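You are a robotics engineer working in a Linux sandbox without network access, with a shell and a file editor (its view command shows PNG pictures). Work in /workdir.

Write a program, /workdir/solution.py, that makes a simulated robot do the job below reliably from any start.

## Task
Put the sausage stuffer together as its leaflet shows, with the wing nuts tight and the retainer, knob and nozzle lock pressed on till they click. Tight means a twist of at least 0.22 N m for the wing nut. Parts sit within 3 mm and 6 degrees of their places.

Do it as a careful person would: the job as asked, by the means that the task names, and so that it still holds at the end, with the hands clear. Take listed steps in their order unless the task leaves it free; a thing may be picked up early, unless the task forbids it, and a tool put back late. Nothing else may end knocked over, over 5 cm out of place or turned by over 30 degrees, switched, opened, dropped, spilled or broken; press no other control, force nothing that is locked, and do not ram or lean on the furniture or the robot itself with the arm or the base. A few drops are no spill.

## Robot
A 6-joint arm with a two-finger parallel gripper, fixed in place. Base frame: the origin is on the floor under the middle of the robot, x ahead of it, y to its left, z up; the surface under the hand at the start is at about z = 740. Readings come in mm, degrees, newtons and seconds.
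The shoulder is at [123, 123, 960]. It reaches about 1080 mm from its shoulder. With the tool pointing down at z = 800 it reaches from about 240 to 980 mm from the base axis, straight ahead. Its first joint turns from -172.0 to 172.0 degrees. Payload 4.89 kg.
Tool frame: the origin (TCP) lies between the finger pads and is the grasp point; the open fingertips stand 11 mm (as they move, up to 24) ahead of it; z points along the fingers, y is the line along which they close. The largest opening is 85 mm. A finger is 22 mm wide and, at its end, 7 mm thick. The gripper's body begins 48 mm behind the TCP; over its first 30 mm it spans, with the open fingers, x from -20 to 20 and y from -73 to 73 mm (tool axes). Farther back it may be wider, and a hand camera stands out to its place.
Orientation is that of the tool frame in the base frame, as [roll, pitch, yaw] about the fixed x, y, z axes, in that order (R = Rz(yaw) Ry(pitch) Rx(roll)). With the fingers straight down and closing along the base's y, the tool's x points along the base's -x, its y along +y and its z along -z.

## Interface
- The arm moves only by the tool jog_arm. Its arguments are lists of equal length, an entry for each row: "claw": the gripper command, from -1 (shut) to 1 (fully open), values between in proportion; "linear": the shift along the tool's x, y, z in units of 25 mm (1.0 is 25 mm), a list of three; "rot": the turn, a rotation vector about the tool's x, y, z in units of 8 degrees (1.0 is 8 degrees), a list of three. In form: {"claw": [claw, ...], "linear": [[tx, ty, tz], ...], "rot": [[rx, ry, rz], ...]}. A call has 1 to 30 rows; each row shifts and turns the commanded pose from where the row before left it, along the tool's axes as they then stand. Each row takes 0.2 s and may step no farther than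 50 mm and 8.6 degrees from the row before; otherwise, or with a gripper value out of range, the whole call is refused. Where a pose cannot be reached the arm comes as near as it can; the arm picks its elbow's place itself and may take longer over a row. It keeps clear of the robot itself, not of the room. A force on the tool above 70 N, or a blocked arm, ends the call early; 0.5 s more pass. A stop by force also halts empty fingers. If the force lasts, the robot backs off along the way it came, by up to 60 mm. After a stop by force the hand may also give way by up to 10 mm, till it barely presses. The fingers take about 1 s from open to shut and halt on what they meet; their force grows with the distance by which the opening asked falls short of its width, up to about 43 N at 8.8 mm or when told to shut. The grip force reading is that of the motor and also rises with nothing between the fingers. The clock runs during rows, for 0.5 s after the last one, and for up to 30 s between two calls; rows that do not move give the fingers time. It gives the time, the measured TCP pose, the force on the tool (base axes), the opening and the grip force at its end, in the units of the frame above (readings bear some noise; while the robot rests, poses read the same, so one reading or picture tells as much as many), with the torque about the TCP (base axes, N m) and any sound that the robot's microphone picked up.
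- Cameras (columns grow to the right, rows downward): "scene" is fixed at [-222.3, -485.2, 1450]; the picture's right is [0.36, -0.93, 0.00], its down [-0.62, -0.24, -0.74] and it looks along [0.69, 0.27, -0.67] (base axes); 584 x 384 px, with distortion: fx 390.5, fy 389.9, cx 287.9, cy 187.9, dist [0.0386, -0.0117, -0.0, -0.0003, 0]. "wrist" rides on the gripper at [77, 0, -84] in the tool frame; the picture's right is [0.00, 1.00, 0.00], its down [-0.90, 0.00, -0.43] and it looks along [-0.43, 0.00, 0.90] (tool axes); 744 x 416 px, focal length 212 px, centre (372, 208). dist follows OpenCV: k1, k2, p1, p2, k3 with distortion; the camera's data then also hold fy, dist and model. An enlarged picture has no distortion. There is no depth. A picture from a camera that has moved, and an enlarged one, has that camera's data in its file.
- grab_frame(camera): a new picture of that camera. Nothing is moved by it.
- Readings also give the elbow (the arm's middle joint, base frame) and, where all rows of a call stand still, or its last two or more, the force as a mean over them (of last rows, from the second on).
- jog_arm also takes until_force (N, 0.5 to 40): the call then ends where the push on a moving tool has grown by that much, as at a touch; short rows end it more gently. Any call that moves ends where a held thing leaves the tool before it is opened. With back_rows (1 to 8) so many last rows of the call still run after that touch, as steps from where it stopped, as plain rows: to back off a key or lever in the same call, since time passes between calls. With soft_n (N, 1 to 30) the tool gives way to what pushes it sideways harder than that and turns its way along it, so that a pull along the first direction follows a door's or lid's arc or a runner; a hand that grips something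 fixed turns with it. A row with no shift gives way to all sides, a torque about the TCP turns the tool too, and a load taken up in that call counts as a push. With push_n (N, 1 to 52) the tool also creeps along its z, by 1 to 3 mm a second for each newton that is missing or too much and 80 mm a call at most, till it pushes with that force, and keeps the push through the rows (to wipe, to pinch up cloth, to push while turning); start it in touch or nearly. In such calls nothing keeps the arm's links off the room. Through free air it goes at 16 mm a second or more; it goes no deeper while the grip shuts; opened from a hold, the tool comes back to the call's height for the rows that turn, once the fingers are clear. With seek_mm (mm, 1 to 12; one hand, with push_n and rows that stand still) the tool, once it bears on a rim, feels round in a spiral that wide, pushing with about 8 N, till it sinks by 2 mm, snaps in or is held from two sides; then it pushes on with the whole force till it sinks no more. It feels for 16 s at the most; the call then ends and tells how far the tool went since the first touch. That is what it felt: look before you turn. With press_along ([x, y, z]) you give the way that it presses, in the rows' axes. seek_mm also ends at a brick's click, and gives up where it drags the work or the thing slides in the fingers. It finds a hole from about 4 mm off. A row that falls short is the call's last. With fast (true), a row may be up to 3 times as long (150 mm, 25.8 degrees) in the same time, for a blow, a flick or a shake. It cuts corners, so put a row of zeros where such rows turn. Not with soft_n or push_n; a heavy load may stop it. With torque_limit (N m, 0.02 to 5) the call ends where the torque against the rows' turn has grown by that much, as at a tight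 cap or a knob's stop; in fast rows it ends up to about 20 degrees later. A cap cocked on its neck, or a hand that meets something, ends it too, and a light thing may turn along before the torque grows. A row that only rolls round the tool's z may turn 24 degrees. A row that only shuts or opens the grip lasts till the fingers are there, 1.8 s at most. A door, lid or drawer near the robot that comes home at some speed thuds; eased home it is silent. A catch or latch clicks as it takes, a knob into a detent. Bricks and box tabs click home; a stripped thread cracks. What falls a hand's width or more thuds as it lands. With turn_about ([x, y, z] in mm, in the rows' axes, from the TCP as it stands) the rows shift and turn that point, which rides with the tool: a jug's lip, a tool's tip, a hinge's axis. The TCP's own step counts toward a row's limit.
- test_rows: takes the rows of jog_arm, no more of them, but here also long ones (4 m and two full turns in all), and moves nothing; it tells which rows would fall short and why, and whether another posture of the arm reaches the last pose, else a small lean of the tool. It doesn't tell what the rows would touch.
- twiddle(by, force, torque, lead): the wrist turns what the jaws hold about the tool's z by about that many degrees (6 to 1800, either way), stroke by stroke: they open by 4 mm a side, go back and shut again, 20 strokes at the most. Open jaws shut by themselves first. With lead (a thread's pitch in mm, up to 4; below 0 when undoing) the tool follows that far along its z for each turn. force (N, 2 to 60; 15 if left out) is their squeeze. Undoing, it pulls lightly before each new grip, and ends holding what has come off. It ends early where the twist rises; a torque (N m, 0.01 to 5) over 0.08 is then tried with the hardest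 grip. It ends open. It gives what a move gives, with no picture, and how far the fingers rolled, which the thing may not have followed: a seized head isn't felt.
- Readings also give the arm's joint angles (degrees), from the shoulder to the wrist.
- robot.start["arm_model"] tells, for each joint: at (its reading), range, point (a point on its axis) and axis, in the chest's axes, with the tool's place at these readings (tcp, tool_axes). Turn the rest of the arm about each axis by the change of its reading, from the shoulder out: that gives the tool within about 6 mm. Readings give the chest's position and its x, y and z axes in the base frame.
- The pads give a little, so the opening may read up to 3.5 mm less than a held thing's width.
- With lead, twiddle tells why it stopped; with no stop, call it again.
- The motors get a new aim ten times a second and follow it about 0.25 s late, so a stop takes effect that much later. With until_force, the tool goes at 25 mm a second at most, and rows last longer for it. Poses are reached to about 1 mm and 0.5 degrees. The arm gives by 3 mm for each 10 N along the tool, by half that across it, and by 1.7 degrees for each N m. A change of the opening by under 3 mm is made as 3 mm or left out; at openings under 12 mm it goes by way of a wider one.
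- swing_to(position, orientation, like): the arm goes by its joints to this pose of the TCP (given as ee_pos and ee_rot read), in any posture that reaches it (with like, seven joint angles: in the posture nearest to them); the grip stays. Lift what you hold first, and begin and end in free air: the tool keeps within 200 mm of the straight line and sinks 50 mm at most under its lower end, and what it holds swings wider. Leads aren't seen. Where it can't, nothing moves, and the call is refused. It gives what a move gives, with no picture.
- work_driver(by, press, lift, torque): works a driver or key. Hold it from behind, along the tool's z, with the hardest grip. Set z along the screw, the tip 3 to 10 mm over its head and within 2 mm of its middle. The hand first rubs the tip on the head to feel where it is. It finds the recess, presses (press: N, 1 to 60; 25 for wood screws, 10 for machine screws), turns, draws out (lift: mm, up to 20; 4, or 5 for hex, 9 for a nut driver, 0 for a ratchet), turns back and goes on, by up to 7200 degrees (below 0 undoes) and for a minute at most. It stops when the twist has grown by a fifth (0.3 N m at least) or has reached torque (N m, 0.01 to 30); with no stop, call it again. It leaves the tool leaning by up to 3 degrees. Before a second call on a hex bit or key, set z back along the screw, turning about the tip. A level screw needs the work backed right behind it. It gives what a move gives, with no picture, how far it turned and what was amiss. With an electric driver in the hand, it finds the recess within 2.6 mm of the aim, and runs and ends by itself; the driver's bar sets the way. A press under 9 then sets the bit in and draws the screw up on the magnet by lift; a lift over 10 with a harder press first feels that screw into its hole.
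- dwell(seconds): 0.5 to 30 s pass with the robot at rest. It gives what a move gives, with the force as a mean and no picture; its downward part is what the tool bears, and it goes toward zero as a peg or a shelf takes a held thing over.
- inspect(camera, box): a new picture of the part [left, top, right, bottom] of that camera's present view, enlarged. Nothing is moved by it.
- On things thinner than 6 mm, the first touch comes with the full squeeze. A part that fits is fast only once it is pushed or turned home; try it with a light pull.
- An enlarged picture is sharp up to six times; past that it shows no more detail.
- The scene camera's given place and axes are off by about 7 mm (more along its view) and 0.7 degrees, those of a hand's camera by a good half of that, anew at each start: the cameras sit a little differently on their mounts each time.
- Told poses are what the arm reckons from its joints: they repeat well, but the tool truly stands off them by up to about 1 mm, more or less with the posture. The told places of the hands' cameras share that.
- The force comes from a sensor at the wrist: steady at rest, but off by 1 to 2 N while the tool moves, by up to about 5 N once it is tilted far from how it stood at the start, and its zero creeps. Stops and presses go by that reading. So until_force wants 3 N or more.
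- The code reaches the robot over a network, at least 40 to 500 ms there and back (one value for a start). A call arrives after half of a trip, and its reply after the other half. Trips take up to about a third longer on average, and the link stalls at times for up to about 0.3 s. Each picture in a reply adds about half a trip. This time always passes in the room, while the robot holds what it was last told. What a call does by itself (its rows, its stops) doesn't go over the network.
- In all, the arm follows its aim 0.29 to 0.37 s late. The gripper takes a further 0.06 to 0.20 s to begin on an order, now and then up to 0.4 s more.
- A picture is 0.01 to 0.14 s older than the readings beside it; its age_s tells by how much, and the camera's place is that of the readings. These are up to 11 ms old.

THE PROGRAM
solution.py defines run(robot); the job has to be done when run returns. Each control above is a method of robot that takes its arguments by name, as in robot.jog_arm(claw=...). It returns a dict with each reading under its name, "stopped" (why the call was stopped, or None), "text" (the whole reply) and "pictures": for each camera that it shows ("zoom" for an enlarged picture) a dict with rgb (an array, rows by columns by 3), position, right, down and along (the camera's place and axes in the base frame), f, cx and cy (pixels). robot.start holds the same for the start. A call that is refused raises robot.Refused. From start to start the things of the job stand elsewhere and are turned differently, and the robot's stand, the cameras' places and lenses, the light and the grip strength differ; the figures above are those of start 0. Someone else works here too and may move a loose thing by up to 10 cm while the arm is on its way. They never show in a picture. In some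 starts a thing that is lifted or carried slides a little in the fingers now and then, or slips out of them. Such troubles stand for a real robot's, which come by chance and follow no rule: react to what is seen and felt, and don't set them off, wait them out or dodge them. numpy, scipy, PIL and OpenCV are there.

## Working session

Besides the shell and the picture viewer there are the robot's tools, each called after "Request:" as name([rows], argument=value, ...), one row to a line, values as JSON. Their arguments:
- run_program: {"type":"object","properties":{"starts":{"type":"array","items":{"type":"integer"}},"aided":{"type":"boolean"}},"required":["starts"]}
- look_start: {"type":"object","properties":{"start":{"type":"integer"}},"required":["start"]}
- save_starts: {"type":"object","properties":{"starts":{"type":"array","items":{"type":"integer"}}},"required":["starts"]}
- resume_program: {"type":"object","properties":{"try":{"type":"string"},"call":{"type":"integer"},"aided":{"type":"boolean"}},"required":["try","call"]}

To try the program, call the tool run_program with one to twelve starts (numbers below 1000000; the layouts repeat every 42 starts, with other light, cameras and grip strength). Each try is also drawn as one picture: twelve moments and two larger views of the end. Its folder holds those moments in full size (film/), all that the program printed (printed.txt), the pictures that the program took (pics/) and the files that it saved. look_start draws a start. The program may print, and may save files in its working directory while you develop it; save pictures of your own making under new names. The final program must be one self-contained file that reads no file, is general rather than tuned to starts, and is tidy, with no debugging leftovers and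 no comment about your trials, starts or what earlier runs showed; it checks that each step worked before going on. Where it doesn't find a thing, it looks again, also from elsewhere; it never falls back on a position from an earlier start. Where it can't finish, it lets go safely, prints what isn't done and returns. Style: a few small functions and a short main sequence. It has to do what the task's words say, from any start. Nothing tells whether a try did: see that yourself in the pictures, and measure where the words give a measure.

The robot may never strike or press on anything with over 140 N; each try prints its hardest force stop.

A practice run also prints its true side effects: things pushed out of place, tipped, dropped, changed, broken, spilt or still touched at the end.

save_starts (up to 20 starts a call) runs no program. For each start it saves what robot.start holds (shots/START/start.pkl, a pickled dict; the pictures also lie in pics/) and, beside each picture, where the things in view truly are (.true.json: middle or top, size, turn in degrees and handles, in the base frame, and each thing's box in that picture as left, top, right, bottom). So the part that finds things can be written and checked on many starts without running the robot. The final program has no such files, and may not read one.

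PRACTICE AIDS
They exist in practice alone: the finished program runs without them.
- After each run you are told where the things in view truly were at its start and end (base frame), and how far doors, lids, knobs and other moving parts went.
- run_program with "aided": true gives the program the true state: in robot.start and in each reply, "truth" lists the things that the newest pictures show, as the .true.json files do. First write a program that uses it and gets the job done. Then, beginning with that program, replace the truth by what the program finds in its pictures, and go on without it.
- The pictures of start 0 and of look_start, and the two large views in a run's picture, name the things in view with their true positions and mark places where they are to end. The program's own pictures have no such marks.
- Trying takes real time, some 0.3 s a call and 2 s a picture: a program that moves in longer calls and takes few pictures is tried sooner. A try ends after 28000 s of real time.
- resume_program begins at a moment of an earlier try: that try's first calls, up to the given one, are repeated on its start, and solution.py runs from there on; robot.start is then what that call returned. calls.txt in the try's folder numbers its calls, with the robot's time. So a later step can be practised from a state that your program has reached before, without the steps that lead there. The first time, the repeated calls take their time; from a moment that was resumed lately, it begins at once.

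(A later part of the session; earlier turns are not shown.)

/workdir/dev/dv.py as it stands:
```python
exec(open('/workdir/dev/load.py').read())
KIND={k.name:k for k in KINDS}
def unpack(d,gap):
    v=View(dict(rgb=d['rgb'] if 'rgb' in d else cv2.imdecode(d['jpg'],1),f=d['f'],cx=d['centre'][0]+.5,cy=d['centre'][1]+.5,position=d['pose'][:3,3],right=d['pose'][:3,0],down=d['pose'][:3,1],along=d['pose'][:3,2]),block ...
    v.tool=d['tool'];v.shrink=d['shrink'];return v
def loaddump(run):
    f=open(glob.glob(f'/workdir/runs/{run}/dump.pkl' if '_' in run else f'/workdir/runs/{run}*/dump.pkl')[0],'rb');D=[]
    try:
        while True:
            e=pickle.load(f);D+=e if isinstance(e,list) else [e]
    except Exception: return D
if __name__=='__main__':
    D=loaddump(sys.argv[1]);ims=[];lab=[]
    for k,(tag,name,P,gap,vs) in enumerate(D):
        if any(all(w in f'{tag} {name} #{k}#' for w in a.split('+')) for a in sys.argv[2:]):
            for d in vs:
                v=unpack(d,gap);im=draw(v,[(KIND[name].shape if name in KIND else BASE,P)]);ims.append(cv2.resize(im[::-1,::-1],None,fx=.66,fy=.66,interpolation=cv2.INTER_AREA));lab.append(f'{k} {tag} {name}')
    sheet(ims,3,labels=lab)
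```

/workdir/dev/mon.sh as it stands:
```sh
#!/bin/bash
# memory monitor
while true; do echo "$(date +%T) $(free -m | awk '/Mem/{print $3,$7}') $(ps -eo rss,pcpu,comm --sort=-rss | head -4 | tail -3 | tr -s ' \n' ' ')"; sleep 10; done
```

```bash
cd /workdir/dev; cat src/g_world.py src/h_grasp.py; cat x_steps.py; cat build.py; cat ed.py
```

```text
# ---------------------------------------------------------------- keeping clear

class World:
    """What is known to stand on the table. `tried` are tool poses at which the present step has been attempted."""

    def __init__(self):
        self.base, self.mats, self.fixtures, self.parts, self.fitted, self.tried = None, {}, [], [], [], []

    def stand_base(self, base):
        self.base = base
        self.fixtures = [(BASE, base), (LEAFLET, base @ LEAFLET_POSE), (TABLE, raised(base, TABLE_TOP - PLATE_TOP))]

    def loose(self, kind=None):
        return [part for part in self.parts if part not in self.fitted and kind in (None, part.kind)]

    def missing(self):
        return [kind for kind in KINDS if sum(part.kind is kind for part in self.parts) < kind.count]

    def admits(self, part):
        """Whether a part of this kind is missing, and no other is known to be in its place."""
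        return part.kind in self.missing() and not any(part.overlaps(other.shape, other.pose) for other in self.parts)

    def things(self, ignore=()):
        return self.fixtures + [(part.shape, part.pose) for part in self.parts if part not in ignore]

    def rest(self, part):
        """Take a small error out of a loose part's height by setting it down on what it stands on."""
        height = self.landing(part.pose, np.c_[part.shape.skin, 0 * part.shape.skin[:, 0]], self.parts, 2)
        if abs(height) < 2:
            part.pose = raised(part.pose, height)

    def room(self, poses, spheres, ignore=(), limit=15.0):
        """For each pose, the least distance (up to `limit`) between the things and balls that ride with it."""
        poses = np.asarray(poses)
        centres = spheres[:, :3] @ poses[:, :3, :3].transpose(0, 2, 1) + poses[:, None, :3, 3]
        return self.gaps(centres, spheres[:, 3], ignore, limit).min(1)

    def landing(self, pose, spheres, ignore, span):
        """The height, up to `span` over or under the pose, at which balls that come down with it first touch."""
        heights = np.linspace(span, -span, 41)
        return max(heights[self.room([raised(pose, height) for height in heights], spheres, ignore, 1) <= 0], default=-span)

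    def headway(self, pose, spheres, part):
        """How far balls that ride with the pose have to rise to be clear of all but the part."""
        heights = np.arange(0, 320, 4)
        return max(heights[self.room([raised(pose, height) for height in heights], spheres, [part]) < 13], default=-4) + 4

    def gaps(self, centres, radii, ignore=(), limit=15.0):
        gaps, radii = np.full(centres.shape[:-1], float(limit)), np.broadcast_to(radii, centres.shape[:-1])
        for shape, pose in self.things(ignore):
            offsets = centres - carry(pose, shape.centre)
            near = np.einsum("...i,...i", offsets, offsets) < (shape.reach + radii + limit) ** 2
            if near.any():
                gaps[near] = np.minimum(gaps[near], shape.distance(carry(inverse(pose), centres[near])) - radii[near])
        return gaps


class Pilot:
    """Takes the hand from place to place without touching anything."""

    def __init__(self, arm, world):
        self.arm, self.chain, self.world = arm, arm.chain, world

    def posture(self, pose):
        """Joint angles for the pose if they are well inside their ranges and keep the wrist clear, else None."""
        joints = self.chain.joints(pose)
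        if joints is None or joints[2] < 14 or not 25 < joints[4] < 155:
            return None
        if (joints < self.chain.limits[:, 0] + 4).any() or (joints > self.chain.limits[:, 1] - 4).any():
            return None
        places = self.chain.links(joints)[1][1:]
        centres = np.vstack([np.linspace(a, b, 5) for a, b in zip(places, places[1:])])
        return joints if self.world.gaps(centres, 62).min() > 10 else None

    def within_reach(self, pose):
        """The pose, drawn towards the robot as far as it takes to reach it."""
        inward = unit((self.chain.root - pose[:3, 3]) * [1, 1, 0])
        for distance in range(0, 400, 10):
            joints = self.chain.joints(frame(distance * inward) @ pose)
            if joints is not None and joints[2] > 16:
                return frame(distance * inward) @ pose
        raise Trouble("a place is out of reach")

    def bulk(self):
        """Balls that fill the hand and outline its load."""
        spheres, load = hand_balls(round(self.arm.gap)), self.arm.load
        if load:
            return np.vstack([spheres, np.c_[carry(self.arm.hold, load.shape.dots[:, :3]), load.shape.dots[:, 3]]])
        return spheres

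    def above(self, pose):
        """The lowest pose straight over this one from which the hand is free to move sideways."""
        return raised(pose, self.world.headway(pose, self.bulk(), self.arm.load))

    def route(self, start, end):
        """The lowest clear way from start to end: up, across and down. None if there is none."""
        for level in min(start[2, 3], end[2, 3]) + np.arange(0, 400, 25):
            a, b = (self.within_reach(raised(pose, max(0, level - pose[2, 3]))) for pose in (start, end))
            path = [a, *self.arm.sweep(a, b), end]
            if self.world.room(tween([start, *path], 8), self.bulk(), [self.arm.load]).min() > 10:
                return path
        return None

    def travel(self, end):
        """Rise clear, go to the pose, which lies in free air, and come to rest there. Returns whether there was a way."""
        start = self.above(self.arm.aim)
        path = self.route(start, end) if self.posture(end) is not None else None
        if path is None or not self.arm.can_follow([start, *path]):
            return False
        if self.arm.follow([start, *path], pause=3)["stopped"]:
            raise Trouble(f"the arm was stopped on its way: {self.arm.reading['stopped']}")
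        return True

    def climb(self, pose):
        """Go to a point over the pose that is higher than any loose part can reach, if there is a way."""
        self.travel(self.above(self.within_reach(raised(pose, max(0, MAT_TOP + 250 - pose[2, 3])))))


# ---------------------------------------------------------------- choosing a grip

SLACK = 10


@functools.cache
def grips(kind, pinch):
    """Ways to hold the kind by this pinch: the tool's poses in the part's frame, their costs, and gravity's levers."""
    tip, length, found = fingertip(pinch.width), pinch.high - pinch.low, []
    lines = lattice((-pinch.skew, pinch.skew), [0], np.linspace(pinch.low, pinch.high, 60)).reshape(2, -1, 3)
    heights = np.linspace(pinch.low, pinch.high, 7 if length < 50 else 15)
    depths = range(4, 9) if pinch.skew else (3, 5, 8, 12)
    middle = carry(inverse(pinch.seat), kind.shape.core)[:, 2].mean()
    for swing, height, offset, depth in itertools.product(range(-174, 181, 6), heights, (-7, 0, 7), depths):
        axes = tool_axes(0, swing)
        grip = frame(height * Z - axes @ (offset, 0, tip - depth), axes)
        across, _, along = np.moveaxis(carry(inverse(grip), lines), 2, 0)
        touch = (np.abs(across) < 10.5) & (tip - 36 < along) & (along < tip)
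        if touch.any(1).all():
            cost = 12 / (length * touch.mean(1).min()) + 4 / (tip - along[touch].mean()) + abs(offset) / 20
            lever = abs(lines[touch, 2].mean() - middle)
            found += [(pinch.seat @ spin(angle) @ grip, cost + pinch.skew * (angle / 9) ** 2, lever) for angle in pinch.headings]
    return [np.array(column) for column in zip(*found)]


def awkwardness(tools, steepest=70):
    """The cost of tool poses that are tilted, or that have one finger higher than the other."""
    tilt, lean = np.degrees(np.arccos(np.clip(-tools[..., 2, 2], -1, 1))), np.degrees(np.arcsin(tools[..., 2, 1].clip(-1, 1)))
    return np.where((tilt < steepest) & (np.abs(lean) < 25), (tilt / 45) ** 2 + (lean / 8) ** 2, np.inf)


def tightness(world, part, tools, spheres, steepest=70):
    """The cost of tool poses that are awkward, or that bring these balls close to anything but the part."""
    costs = awkwardness(tools, steepest)
    live = costs < np.inf
    if live.any():
        room = world.room(tools[live], spheres, [part], 4)
        costs[live] += np.where(room > 0, 2.5 / (room.clip(0) + 1) - 0.5, np.inf)
    return costs


class Plan:
    """Take a part that lies at `start` with the tool at `pick`, where it is `width` wide, and bring it to `goal`."""

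    def __init__(self, cost, width, start, pick, goal):
        self.cost, self.width, self.start, self.pick, self.goal = cost, width, start, pick, goal


def easiest(pilot, part, tools, width, rise, steepest=70):
    """The cost and index of the best of these tool poses, each to be reached from `rise` above it."""
    opened, closed = hand_balls(round(width + SLACK)), hand_balls(round(width))
    costs = tightness(pilot.world, part, tools, np.vstack([opened, closed]), steepest)
    for index in np.flatnonzero(costs < np.inf):
        changes = [inverse(other) @ tools[index] for other in (pilot.arm.aim, *pilot.world.tried)]
        costs[index] += norm(twist(changes[0])) / 600 + 2 * sum(norm(c[:3, 3]) < 25 and norm(twist(c)) < 20 for c in changes[1:])
    best = np.inf, None
    for index in np.argsort(costs):
        if costs[index] >= best[0]:
            break
        way = [raised(tools[index], height) for height in np.arange(10, rise + 15, 10)]
        if all(pilot.posture(pose) is not None for pose in (tools[index], way[-1])):
            room = pilot.world.room(way, opened, [part], 10).min()
            if room > 1:
                best = min(best, (costs[index] + 8 / room - 8 / 10, index), key=lambda entry: entry[0])
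    return best


def candidates(world, part, pinch, starts, goals, steepest):
    """Grips (least cost in all, own cost, pose) that leave the fingertips room, roughly the best first."""
    poses, costs, levers = grips(part.kind, pinch)
    tips, spheres = tip_balls(pinch.width), hand_balls(round(pinch.width + 2))
    costs = costs + levers * max(norm(starts[0, :2, 2]), norm(goals[0, :2, 2])) / 25
    bounds = costs + awkwardness(starts[:, None] @ poses).min(0) + awkwardness(goals[:, None] @ poses, steepest).min(0)
    order = np.argsort(bounds)[:np.isfinite(bounds).sum()]
    for batch in np.split(order, range(400, len(order), 400)):
        least = costs[batch] + tightness(world, part, starts[:, None] @ poses[batch], tips).min(0)
        live = least < np.inf
        least[live] += tightness(world, part, goals[:, None] @ poses[batch[live]], tips, steepest).min(0)
        for rank in np.argsort(least)[:np.isfinite(least).sum()]:
            if (part.shape.distance(carry(poses[batch[rank]], spheres[:, :3])) > spheres[:, 3]).all():
                yield least[rank], costs[batch[rank]], poses[batch[rank]]


def plan_grip(pilot, part, goals, steepest=70, pinches=None):
    """The best plan that takes the part to one of the goals. None if there is none."""
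    starts, goals, plans = np.array(part.kind.variants(part.pose)), np.array(goals), []
    rise = max(40, pilot.world.headway(goals[0], part.shape.dots, part) + 10)
    for pinch in pinches or part.kind.pinches:
        patience = 600
        for least, cost, grip in candidates(pilot.world, part, pinch, starts, goals, steepest):
            patience -= 1 + 3 * len(plans)
            if patience < 0:
                break
            if all(least < plan.cost for plan in plans):
                pick_cost, pick = easiest(pilot, part, starts @ grip, pinch.width, 50)
                if pick is None:
                    continue
                place_cost, place = easiest(pilot, part, goals @ grip, pinch.width, rise, steepest)
                if place is not None:
                    plans.append(Plan(cost + pick_cost + place_cost, pinch.width, starts[pick], starts[pick] @ grip, goals[place]))
    return min(plans, key=lambda plan: plan.cost, default=None)
def run(robot):
    cv2.setNumThreads(1)
    global JOB
    first=0
    try:
        if RESUME: job,first=resumed(robot)
        else:
            JOB=job=Job(robot);job.prepare()
            LOG('missing',[k.name for k in job.world.missing()])
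        for k in range(first,17):
            CURRENT[0]=STEPS[k].kind.name
            save_state(job,k);LOG('==',k,STEPS[k].kind.name,job.arm.reading['time'],'cpu',round(time.process_time()));job.install(STEPS[k])
        save_state(job,17);LOG('ALL DONE',job.arm.reading['time'],'cpu',round(time.process_time()))
        job.withdraw()
    except Exception: traceback.print_exc()
    LOG('\n'*3+' '*3000)
import sys,glob
src=''.join(open(p).read() for p in sorted(glob.glob('/workdir/dev/src/*.py'))).rstrip('\n')+'\n'
if len(sys.argv)>1:
    R=None
    if len(sys.argv)>3:
        import pickle
        d=glob.glob(f'/workdir/runs/{sys.argv[2]}*')[0];R=pickle.load(open(f'{d}/state{sys.argv[3]}.pkl','rb'))
        L=[l.split() for l in open(d+'/calls.txt') if l[0].isdigit()]
        print('resume',d,'call',[l[0] for l in L if abs(float(l[1])-R['time'])<.06])
    src+='\n\nRESUME='+repr(R)+'\nCACHE='+open('/workdir/dev/cache.txt').read()+'\n'+open('/workdir/dev/harness.py').read()+'\n'+open(sys.argv[1]).read()
else:
    src=''.join(l for l in src.splitlines(True) if not l.rstrip().endswith('#dev'))
open('/workdir/solution.py','w').write(src)
compile(src,'solution.py','exec')
def sub(p,a,b):
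    p='/workdir/dev/src/'+p;s=open(p).read();assert s.count(a)==1,(p,s.count(a),a);open(p,'w').write(s.replace(a,b))
def between(p,a,b,new):
    p='/workdir/dev/src/'+p;s=open(p).read();i=s.index(a);j=s.index(b,i) if b else len(s);open(p,'w').write(s[:i]+new+s[j:])
```

```bash
cd /workdir/dev; pkill -f mon.sh; cp -r src src_027; cat harness.py; cat sm.py lg.py; python3 sm.py 027 11 13; awk '{print $2}' /tmp/mon.txt | sort -n | tail -2
```

```text
import pickle, time, traceback
np.set_printoptions(suppress=True,linewidth=200,precision=2)
KIND={k.name:k for k in KINDS}
def cached(robot):
    if RESUME: return RESUME
    return CACHE.get(str(np.round(robot.start['pictures']['scene']['position']).astype(int).tolist()))
def from_cache(robot, world, eye):
    C=cached(robot);eye.mount=np.array(C['mount']);base=np.array(C['base'])
    world.stand_base(base);world.mats={1:np.array(C['mats'][0]),-1:np.array(C['mats'][1])};world.fixtures+=[(MAT,world.mats[1]),(MAT,world.mats[-1]),(STANDS,world.mats[1]),(RAILS,world.mats[-1])]
    world.parts=[Part(KIND[n],np.array(P)) for n,P in C['parts']]
    return base
class _Dump:
    n=0
    def append(s,e):
        s.n+=1
        with open('dump.pkl','ab') as f: pickle.dump(e,f)
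DUMP=_Dump()
def LOG(*a): print(*a,flush=True)
def pack(v): return dict(jpg=cv2.imencode('.jpg',v.rgb,[cv2.IMWRITE_JPEG_QUALITY,97,cv2.IMWRITE_JPEG_SAMPLING_FACTOR,cv2.IMWRITE_JPEG_SAMPLING_FACTOR_444])[1],f=v.f,centre=v.centre,pose=v.pose,tool=v.tool,shrink=v.shrink)
def delta(a,b,tool,shape):
    R=tool[:3,:3]; return np.r_[R.T@(carry(b,shape.centre)-carry(a,shape.centre)), R.T@np.degrees(np.cross(a[:3,2],b[:3,2]))].round(1)
def SEEN(tag,hand,part,seen,views):
    LOG(f'  #{DUMP.n} {tag} {part.kind.name} {seen.score:.2f} moved',(seen.centre-part.centre).round(1),'tilt',round(angle_between(seen.pose[:3,2],Z),1),'at',carry(inverse(hand.world.fixtures[0][1]),seen.pose[:3,3]).round(1),TRUE(hand,seen))
    DUMP.append((tag,part.kind.name,seen.pose,hand.arm.gap,[pack(v) for v in views]))
def WATCH(hand,part,view,seen,scores):
    T=hand.arm.pose
    LOG(f'  #{DUMP.n} watch',scores.round(2),delta(T@hand.sight,T@seen,T,part.shape),'gap',hand.arm.gap,hand.arm.reading['finger_force'],TRUE(hand,part))
    DUMP.append(('watch',part.kind.name,T@seen,hand.arm.gap,[pack(view)]))
_last={}
def SPY(eye,reply):
    eye.last=reply
    for u in reply.get('truth',[]):
        n=u['name'];c=np.array(u['centre']);old=_last.setdefault(n,[])
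        if all(norm(c-o)>4 for o in old):
            if len(old)>=(KIND[n].count if n in KIND else 1) and n!=CURRENT[0]: LOG('  !! MOVED',n,old[-1],c,'tilt',u['tilt'],'t',eye.arm.reading['time'],'hand',eye.arm.pose[:3,3].round())
            old.append(c)
CURRENT=[None]
def dump(): pass

def save_state(job,k):
    r=lambda P:np.round(P,6).tolist();w=job.world
    pickle.dump(dict(step=k,time=job.arm.reading['time'],claw=job.arm.claw,base=r(w.base),mount=r(job.hand.eye.mount),mats=[r(w.mats[1]),r(w.mats[-1])],load=(w.parts.index(job.arm.load),r(job.arm.hold)) if job.arm.load else None,parts=[(p.kind.name,r(p.pose)) for p in w.parts],fitted=[w.parts.index(p) for p in w.fitted]),open(f'state{k}.pkl','wb'))
def resumed(robot):
    job=Job(robot);from_cache(robot,job.world,job.hand.eye);C=cached(robot)
    job.world.fitted=[job.world.parts[i] for i in C.get('fitted',[])];job.arm.claw=C.get('claw',1.)
    if C.get('load'): job.arm.load=job.world.parts[C['load'][0]];job.arm.hold=np.array(C['load'][1])
    global JOB;JOB=job
    return job,C.get('step',0)
def TRUE(hand,part):
    T=[u for u in hand.eye.last.get('truth',[]) if u['name']==part.kind.name]
    if not T: return 'unseen'
    u=min(T,key=lambda u:norm(np.array(u['centre'])-part.centre))
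    return f"TRUE-est {(np.array(u['centre'])-part.centre).round(1)} tilt {u['tilt']}/{angle_between(part.pose[:3,2],Z):.0f}"
# summary of runs: sm.py 025 [starts...]  (-v: also results)
import sys,glob,re
import numpy as np
args=[a for a in sys.argv[2:] if a[0]!='-']
for d in sorted(glob.glob(f'/workdir/runs/{sys.argv[1]}_start*'),key=lambda d:int(d.split('start')[1])):
    if args and d.split('start')[1] not in args: continue
    print('#####',d.split('/')[-1]);cur='';pecks=0;line=''
    L=open(d+'/printed.txt').read().splitlines()
    been=[]
    for l in L:
        if '!! MOVED' in l:
            a,b=[np.array(x.split(),float) for x in re.findall(r'\[(.*?)\]',l)[:2]];rep=any(np.linalg.norm(b-o)<4 for o in been) or 'washer' in l and b[2]>900 or 'nut' in l and b[2]>900;been+=[a,b]
            if rep: continue
        if l.startswith('=='):
            w=l.split();line+=f"{'('+str(pecks)+')' if pecks>1 else ''} {w[1]}@{float(w[-3]):.0f}";cur=l;pecks=0;continue
        show=False
        if l.startswith('  lower') and 'True' in l: pecks+=1
        if l.startswith(('Trying','ALL','  !!','Not ','Traceback')) or re.match(r'\S*(Error|Trouble|Refused|Lost)',l): show=True
        m=re.search(r'slid ([\d.]+)',l);t=re.search(r'TRUE-est \[(.*?)\]',l)
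        if t and np.linalg.norm(np.array(t.group(1).split(),float))>2.2: show=True
        if m and float(m.group(1))>(2.5 if prev.startswith('  at pick') else 1): show=True
        r=re.match(r'  result \[.*\] (\S+) (\S+)',l)
        if r and (float(r.group(1))>1.6 or float(r.group(2))>2): show=True
        if show:
            if cur: print(cur[:30]);cur=''
            print(re.sub(r' +',' ',l)[:170])
        prev=l
    print(line)
# lg.py run_start from_step [to_step] : compact log
import sys,re
L=open(f'/workdir/runs/{sys.argv[1]}/printed.txt').read().splitlines();a=int(sys.argv[2]);b=int(sys.argv[3]) if len(sys.argv)>3 else a;k=-1
for l in L:
    if l.startswith('=='): k=int(l.split()[1])
    if a<=k<=b and l.strip() and not ('MOVED' in l and ('washer' in l or 'nut' in l)) and not re.match(r' +slid 0\.',l): print(re.sub(r' +',' ',l).replace('[ ','[').replace(' ]',']')[:175])
##### 027_start11
== 5 barrel 726.6 cpu 73
 #41 confirm barrel 0.83 moved [ 1.8 0. -1.9] tilt 1.6 at [-309.1 68. -7.4] TRUE-est [-1.5 -0.8 2.4] tilt 0/2
 slid 5.0 [-3.4 0. -0.7] -3.0
Trying again: the barrel gave way as it was gripped.
== 10 wing nut 1225.7 cpu 101
 #97 confirm wing nut 0.79 moved [-2.5 1.5 -3. ] tilt 3.2 at [215.7 61.9 -9. ] TRUE-est [ 1.5 -0.9 3.7] tilt 0/3
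== 11 wing nut 1654.0 cpu 111
 #106 confirm wing nut 0.60 moved [-1.2 2.5 -6.5] tilt 90.5 at [321.2 -58.1 -3.9] TRUE-est [ 2.5 -2.8 6.6] tilt 90/91
Trying again: the wing nut is not where it should be.
== 12 palm knob 2064.8 cpu 121
 #121 confirm thin nozzle 0.79 moved [ 1.1 -0. 1.3] tilt 0.5 at [ 216.5 -108.7 -3.6] TRUE-est [-1. -0.3 -2.2] tilt 0/0
== 16 thin nozzle 2634.2 cpu 1
ALL DONE 2714.0 cpu 146
 0@168 1@274 2@343 3@431 4@540(5) 5@727 6@924 7@1006 8@1084 9@1153 10@1226(3) 11@1654 12@2065(2) 13@2256(4) 14@2369(4) 15@2554(2) 16@2634
##### 027_start13
== 0 outlet cup 184.3 cpu 65
Trying again: the outlet cup slipped out of the fingers.
== 3 piston seal 478.5 cpu 85
 #38 watch [0.91 0.74] [ 0.3 0.1 1. 0.3 2.6 -0.3] gap 35.9 2.7 TRUE-est [ 1.4 -1.7 -0.3] tilt 2/0
 slid 1.5 [0.4 0. 0.7] 2.6
== 5 barrel 728.2 cpu 101
 #49 confirm barrel 0.83 moved [ 1.4 2.8 -2.8] tilt 2.7 at [-365.1 32.4 -8. ] TRUE-est [-0.4 -2.5 3.3] tilt 0/3
 slid 3.0 [-4.1 0. 2.1] -1.5
Trying again: the barrel gave way as it was gripped.
== 11 wing nut 1468.9 cpu 132
 #110 confirm wing nut 0.87 moved [-0.9 -2.1 -1.7] tilt 2.4 at [ 192.2 -109. -7.7] TRUE-est [0.8 1. 2.4] tilt 0/2
 slid 1.1 [-0.4 0. -1.4] 0.3
== 15 wide nozzle 2060.3 cpu 1
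 slid 1.3 [0.8 0. 0.5] -3.7
== 16 thin nozzle 2143.3 cpu 1
ALL DONE 2234.4 cpu 152
 0@184(5) 1@357 2@416 3@478 4@574(3) 5@728 6@880 7@944 8@1010(5) 9@1092 10@1150(2) 11@1469(2) 12@1780 13@1871 14@1932 15@2060(4) 16@2143
419
437
```

```bash
cd /workdir/dev; cat off.py t22.py da.py
```

```text
exec(open('/workdir/dev/load.py').read())
RESUME=None;CACHE=eval(open('/workdir/dev/cache.txt').read());exec(open('/workdir/dev/harness.py').read())
class FakeRobot:
    Refused=KeyError
    def __init__(s,i): s.start=pickle.load(open(f'/workdir/shots/{i}/start.pkl','rb'))
    def grab_frame(s,camera): return s.start
def offline(i): return resumed(FakeRobot(i))[0]
exec(open('/workdir/dev/off.py').read())
only=sys.argv[1].split(',')
for i in map(int,sys.argv[2:]):
    job=offline(i);world=job.world;base=world.base;print('start',i)
    for step in STEPS:
        kind=step.kind;c=world.loose(kind)
        if not c: continue
        p=c[0]
        for rep in range(4 if any(o in kind.name for o in only) else 0):
            t=time.time()
            try: pl,direct=job.plan(p,step)
            except Trouble as e: print('  ',e,angle_between(p.pose[:3,2],Z));break
            g=inverse(pl.start)@pl.pick;pp=pl.goal@g;hb=hand_balls(round(pl.width));low=(carry(pl.pick,hb[:,:3])[:,2]-hb[:,3]).min()-carry(p.pose,p.shape.skin)[:,2].min()
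            print(f"  {kind.name:14s} {time.time()-t:4.1f}s {'D' if direct else 'r'} cost {pl.cost:4.1f} w {pl.width:.1f} parttilt {angle_between(p.pose[:3,2],Z):3.0f} pick {angle_between(pl.pick[:3,2],-Z):3.0f} lean {np.degrees(np.arcsin(pl.pick[2,1])):3.0f} place {angle_between(pp[:3,2],-Z):3.0f} cam {heading(inverse(base)[:3,:3]@pp[:3,0]):4.0f} {'low ' if pp[2,0]<-.05 else 'high' if pp[2,0]>.05 else '    '} origin in tool {inverse(g)[:3,3].round(1)} tips over foot {low:.1f}",flush=True)
            p.pose=pl.goal
            if direct: break
        p.pose=job.seat(step);world.fitted.append(p)
# all views of chosen dump entries: da.py run idx,idx [size] [0=no overlay]
exec(open('/workdir/dev/dv.py').read().split("if __name__")[0])
D=loaddump(sys.argv[1]);ims=[];lab=[];size=int(sys.argv[3]) if len(sys.argv)>3 else 370
for k in map(int,sys.argv[2].split(',')):
    tag,name,P,gap,vs=D[k]
    for d in vs:
        v=unpack(d,gap);ims.append(crop(v,KIND[name].shape,P,size,len(sys.argv)<5,.7));lab.append(f'{k} {tag} {name} {agreement(KIND[name].shape,P,[v]):.2f}')
sheet(ims,min(len(ims),1480//size),labels=lab)
```

```bash
cd /workdir/dev; python3 lg.py 027_start11 5; python3 lg.py 027_start13 5; python3 lg.py 027_start2 5 | head -40; cat dv.py load.py
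```

```text
== 5 barrel 726.6 cpu 73
 #41 confirm barrel 0.83 moved [1.8 0. -1.9] tilt 1.6 at [-309.1 68. -7.4] TRUE-est [-1.5 -0.8 2.4] tilt 0/2
 #42 locate barrel 0.64 moved [0.5 -0.5 0.3] tilt 0.0 at [-306.3 66.6 -5.3] TRUE-est [-0.2 -0.3 0.2] tilt 0/0
 plan True 2.6 w 52 tilt 24 origin in tool [-38.35 -0. 101.66]
 #43 confirm barrel 0.69 moved [-0.2 -0. -0.8] tilt 0.1 at [-306.3 66.5 -6.4] TRUE-est [-0. -0.3 1.4] tilt 0/0
 at pick -5.5 [0.16 -0.36 -0.14] [-0.7, 0.1, 0.9] 51.5 33.2
 #44 watch [0.63 0.73] [-4.1 0.2 0.2 0. -3. 0.] gap 51.5 34.0 TRUE-est [-0.5 -0.5 0.5] tilt 0/0
 slid 5.0 [-3.4 0. -0.7] -3.0
Trying again: the barrel gave way as it was gripped.
 #45 locate outlet cup 0.74 moved [0.6 0.4 -0.7] tilt 0.0 at [-0.6 0.3 -1.] TRUE-est [-0.1 0.1 0.8] tilt 0/0
 #46 confirm barrel 0.82 moved [-0.7 -0.1 0.2] tilt 0.1 at [-306.1 66.3 -5.3] TRUE-est [0.1 -0.5 0.3] tilt 0/0
 #47 locate barrel 0.77 moved [-1. 0.3 0.1] tilt 0.0 at [-306.2 65.8 -5.4] TRUE-est [0.5 -0.8 0.4] tilt 0/0
 plan True 2.3 w 52 tilt 24 origin in tool [38.35 -0. 101.66]
 #48 confirm barrel 0.74 moved [0.8 -0.6 -0.6] tilt 0.6 at [-306.2 66.1 -6.2] TRUE-est [-0.3 -0.2 1.2] tilt 0/1
 at pick -5.5 [0.59 0.01 0.11] [0.2, 0.5, 0.8] 52.0 33.7
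 #49 watch [0.75 0.65] [-0.9 0.2 1.4 -0.2 0.6 0.1] gap 52.0 34.0 TRUE-est [0.6 -0.6 0.6] tilt 0/0
 #50 watch [0.75 0.64] [0.1 -0. 0. 0. 0.1 -0.] gap 52.0 34.1 TRUE-est [-0.1 0.1 0.9] tilt 0/0
 #51 watch [0.76 0.76] [-0.1 -0. 0.1 0. -0. -0.] gap 52.0 34.4 TRUE-est [-0.4 -0.4 0.7] tilt 0/0
 lower 6.5 at [-0.9 0.3 43.5] off [0.26 0.29] [0.8, -0.7, -1.0] True 52.0 None
 #52 watch [0.77 0.76] [1.1 0.1 -0.6 0.1 0.6 -0.] gap 52.0 34.1 TRUE-est [-1.4 -1.1 0.7] tilt 0/0
 slid 1.0 [0.8 0. 0.1] 0.6
 lower -0.5 at [-1. 0.8 36.5] off [-0.32 -0.06] [0.5, -1.1, -1.0] False 52.0 None
 #53 locate barrel 0.81 moved [0.3 -0.2 -1.4] tilt 0.0 at [-0.6 0.6 35.6] TRUE-est [-0.5 -0.6 1.2] tilt 0/0
 result True [-0.08 0.33 -1.35] 0.0
== 5 barrel 728.2 cpu 101
 #49 confirm barrel 0.83 moved [1.4 2.8 -2.8] tilt 2.7 at [-365.1 32.4 -8.] TRUE-est [-0.4 -2.5 3.3] tilt 0/3
 #50 locate barrel 0.74 moved [0.1 0.4 -0.9] tilt 0.0 at [-359.9 34.4 -6.2] TRUE-est [0.9 0. 1.5] tilt 0/0
 plan True 2.8 w 52 tilt 24 origin in tool [-38.35 0. 101.66]
 #51 confirm barrel 0.67 moved [-0.1 0.2 -0.7] tilt 0.3 at [-360. 33.9 -6.] TRUE-est [0.9 -0.2 1.3] tilt 0/0
 at pick -5.5 [0.03 0.21 0.08] [-0.8, 1.5, -0.5] 51.7 32.8
 #52 watch [0.65 0.7] [-4.5 0.6 2.6 -0.5 -1.5 -0.2] gap 51.7 33.0 TRUE-est [0.8 0. 0.6] tilt 0/0
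 slid 3.0 [-4.1 0. 2.1] -1.5
Trying again: the barrel gave way as it was gripped.
 #53 confirm palm knob 0.88 moved [-0.3 0.2 0.2] tilt 0.1 at [172.9 52.9 -5.2] TRUE-est [1. -0.7 -0.6] tilt 0/0
 #54 locate outlet cup 0.77 moved [0.2 0.1 -0.9] tilt 0.0 at [0.1 0. -0.8] TRUE-est [0. -0.4 0.7] tilt 0/0
 #55 confirm barrel 0.81 moved [0.3 -0.1 0.3] tilt 0.1 at [-359.9 34.6 -5.] TRUE-est [0.6 0.1 0.3] tilt 0/0
 #56 locate barrel 0.76 moved [0.3 0.1 -0.] tilt 0.0 at [-360.1 34.6 -5.3] TRUE-est [0.5 -0.1 0.6] tilt 0/0
 plan True 2.7 w 52 tilt 24 origin in tool [38.35 -0. 101.66]
 #57 confirm barrel 0.76 moved [-0. -0.2 -0.3] tilt 0.4 at [-360.1 34.4 -5.6] TRUE-est [0.5 0.2 0.9] tilt 0/0
 at pick -5.5 [-0.19 -0.02 0.02] [-0.8, 1.1, 0.1] 51.1 32.8
 #58 watch [0.78 0.77] [-0.9 -0.1 1. -0.1 0.5 0.] gap 51.1 32.6 TRUE-est [0.5 -0.1 0.6] tilt 0/0
 #59 watch [0.77 0.76] [0.2 0. -0.1 -0.1 0.3 0.] gap 51.1 32.5 TRUE-est [0.7 -0.2 0.8] tilt 0/0
 #60 watch [0.83 0.77] [-0. -0.1 0. -0. 0.1 0.] gap 51.1 32.6 TRUE-est [-0.6 -0.4 1.4] tilt 0/0
 lower 12.2 at [-0.2 0.1 49.2] off [0.36 0.16] [0.5, 0.6, -2.6] True 51.1 None
 #61 watch [0.81 0.75] [0.7 0. -0.5 -0.1 0.4 0.] gap 51.1 33.1 TRUE-est [-0.2 -0.4 0.3] tilt 0/0
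 lower -0.7 at [-0.4 0.9 36.3] off [-0.04 -0.24] [0.4, 1.2, -0.9] False 51.1 None
 #62 locate barrel 0.83 moved [0.5 -0. -0.8] tilt 0.0 at [-0.2 0.4 36.2] TRUE-est [0.5 -0.1 0.7] tilt 0/0
 result True [-0.37 0.4 -0.79] 0.0
== 5 barrel 823.0 cpu 74
 #50 confirm barrel 0.84 moved [-0.3 1.1 -2.7] tilt 0.9 at [-239.8 49.8 -8.5] TRUE-est [0.4 -0.9 3.3] tilt 0/1
 #51 locate barrel 0.72 moved [0.2 -0. 0.8] tilt 0.0 at [-239. 51.9 -5.] TRUE-est [-0.1 0.3 -0.2] tilt 0/0
 plan True 2.4 w 52 tilt 24 origin in tool [-38.35 0. 101.66]
 #52 confirm barrel 0.60 moved [-0.1 -0. -0.2] tilt 0.2 at [-239. 51.7 -6.] TRUE-est [-0. 0.3 0.8] tilt 0/0
 at pick -5.5 [0.6 -0.41 -0.06] [0.2, -0.4, 2.5] 51.5 24.3
 #53 watch [0.65 0.6] [-0.2 -0. 0.3 0. 0. 0.] gap 51.5 24.9 TRUE-est [-0.1 0.5 0.6] tilt 0/0
 #54 watch [0.71 0.73] [-0.7 -0. 1. -0. -0.2 -0.] gap 51.2 24.4 TRUE-est [-0.3 0.4 0.] tilt 0/0
 #55 watch [0.82 0.76] [-0.1 -0.2 0.5 -0.1 -0. -0.] gap 51.2 24.6 TRUE-est [-0.1 1. 0.9] tilt 0/0
 lower 11.1 at [-0.5 -0.1 48.1] off [0.4 0.25] [-0.4, -0.7, -1.8] True 51.2 None
 #56 watch [0.7 0.67] [0.8 0. -0.1 0. 0.5 0.] gap 51.2 23.9 TRUE-est [-0.6 0.3 -1.8] tilt 0/0
 lower 8.6 at [-0.5 -0. 45.6] off [-0.5 0.25] [-0.5, -0.9, -1.0] True 51.2 None
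 lower 11.2 at [0.1 0.6 48.2] off [0.03 0.19] [-0.2, -1.3, -1.5] True 51.2 None
 lower 11.0 at [0.7 0.4 48.] off [0.43 -0.11] [-0.1, -1.2, -1.1] True 51.2 None
 lower 10.9 at [0.5 -0.9 47.9] off [0.13 0.13] [0.0, -1.5, -1.1] True 51.2 None
 lower 1.7 at [-0. -0.9 38.7] off [0.03 -0.34] [-0.2, -1.2, -0.6] True 51.2 None
 #57 locate barrel 0.50 moved [-3. 0.3 0.3] tilt 0.0 at [1.9 -2.5 37.3] TRUE-est [1.7 -0.1 -0.5] tilt 0/0
Trying again: the barrel is not where it should be.
 survey 0 -45 ['barrel'] 951.8
 survey -325 -65 ['barrel'] 974.4
 survey 325 -65 ['barrel'] 1012.0
 survey -200 -120 ['barrel'] 1066.6
 survey 200 -120 ['barrel'] 1098.2
 survey -380 70 ['barrel'] 1150.6
 survey 380 70 ['barrel'] 1204.8
 survey -540 -90 ['barrel'] 1244.6
 survey 540 -90 ['barrel'] 1299.3
 survey 325 -65 ['barrel'] 1352.4
 survey 0 -45 ['barrel'] 1406.2
 doubt barrel 0.56 [-49. -76. 0.] 88
 #58 locate barrel 0.28 moved [1.9 -3.3 -6.6] tilt 88.6 at [-107.6 -72.2 -7.9] TRUE-est [15.9 -84.2 103.2] tilt 0/89
 survey -325 -65 ['barrel'] 1473.2
 survey 540 -90 ['barrel'] 1495.6
 survey 380 70 ['barrel'] 1545.8
 survey 200 -120 ['barrel'] 1599.6
 survey -200 -120 ['barrel'] 1652.5
 survey -380 70 ['barrel'] 1701.8
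 survey -540 -90 ['barrel'] 1753.6
Traceback (most recent call last):
 File "solution.py", line 1721, in run
exec(open('/workdir/dev/load.py').read())
KIND={k.name:k for k in KINDS}
def unpack(d,gap):
    v=View(dict(rgb=d['rgb'] if 'rgb' in d else cv2.imdecode(d['jpg'],1),f=d['f'],cx=d['centre'][0]+.5,cy=d['centre'][1]+.5,position=d['pose'][:3,3],right=d['pose'][:3,0],down=d['pose'][:3,1],along=d['pose'][:3,2]),blockers=[(finger_shape(gap),d['tool'])])
    v.tool=d['tool'];v.shrink=d['shrink'];return v
def loaddump(run):
    f=open(glob.glob(f'/workdir/runs/{run}/dump.pkl' if '_' in run else f'/workdir/runs/{run}*/dump.pkl')[0],'rb');D=[]
    try:
        while True:
            e=pickle.load(f);D+=e if isinstance(e,list) else [e]
    except Exception: return D
if __name__=='__main__':
    D=loaddump(sys.argv[1]);ims=[];lab=[]
    for k,(tag,name,P,gap,vs) in enumerate(D):
        if any(all(w in f'{tag} {name} #{k}#' for w in a.split('+')) for a in sys.argv[2:]):
            for d in vs:
                v=unpack(d,gap);im=draw(v,[(KIND[name].shape if name in KIND else BASE,P)]);ims.append(cv2.resize(im[::-1,::-1],None,fx=.66,fy=.66,interpolation=cv2.INTER_AREA));lab.append(f'{k} {tag} {name}')
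    sheet(ims,3,labels=lab)
import glob,pickle,sys,json,time
from PIL import Image,ImageDraw
for _p in sorted(glob.glob('/workdir/dev/src/*.py')): exec(compile(open(_p).read(),_p,'exec'))
np.set_printoptions(suppress=True,linewidth=200,precision=2)
def draw(view,items,gamma=0.7,scale=1):
    im=(255*(view.rgb/255.)**gamma).astype('u1')
    if scale!=1: im=cv2.resize(im,None,fx=scale,fy=scale,interpolation=cv2.INTER_CUBIC)
    for shape,pose in items:
        k=view.visible(shape,pose)
        if len(k):
            for u,v in ((view.project(shape,pose,k)[1]+.5)*scale).astype(int): im[v:v+1+(scale>1),u:u+1+(scale>1)]=(0,255,255)
    return im
def crop(view,shape,pose,size=300,show=True,pad=.6):
    im=draw(view,[(shape,pose)] if show else [],scale=2);uv=view.locate(carry(pose,shape.skin))*2;c=(uv.min(0)+uv.max(0))/2;r=min((uv.max(0)-uv.min(0)).max()*pad,800)
    return Image.fromarray(im).crop((c[0]-r,c[1]-r,c[0]+r,c[1]+r)).resize((size,size),Image.LANCZOS).rotate(180)
def sheet(ims,cols,out='/workdir/dev/m.png',labels=None):
    ims=[Image.fromarray(i) if isinstance(i,np.ndarray) else i for i in ims]
    w=max(i.width for i in ims);h=max(i.height for i in ims);S=Image.new('RGB',(cols*w,h*((len(ims)+cols-1)//cols)))
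    for k,im in enumerate(ims):
        S.paste(im,(k%cols*w,k//cols*h))
        if labels: ImageDraw.Draw(S).text((k%cols*w+3,k//cols*h+2),str(labels[k]),fill=(255,255,0))
    S.save(out)
```

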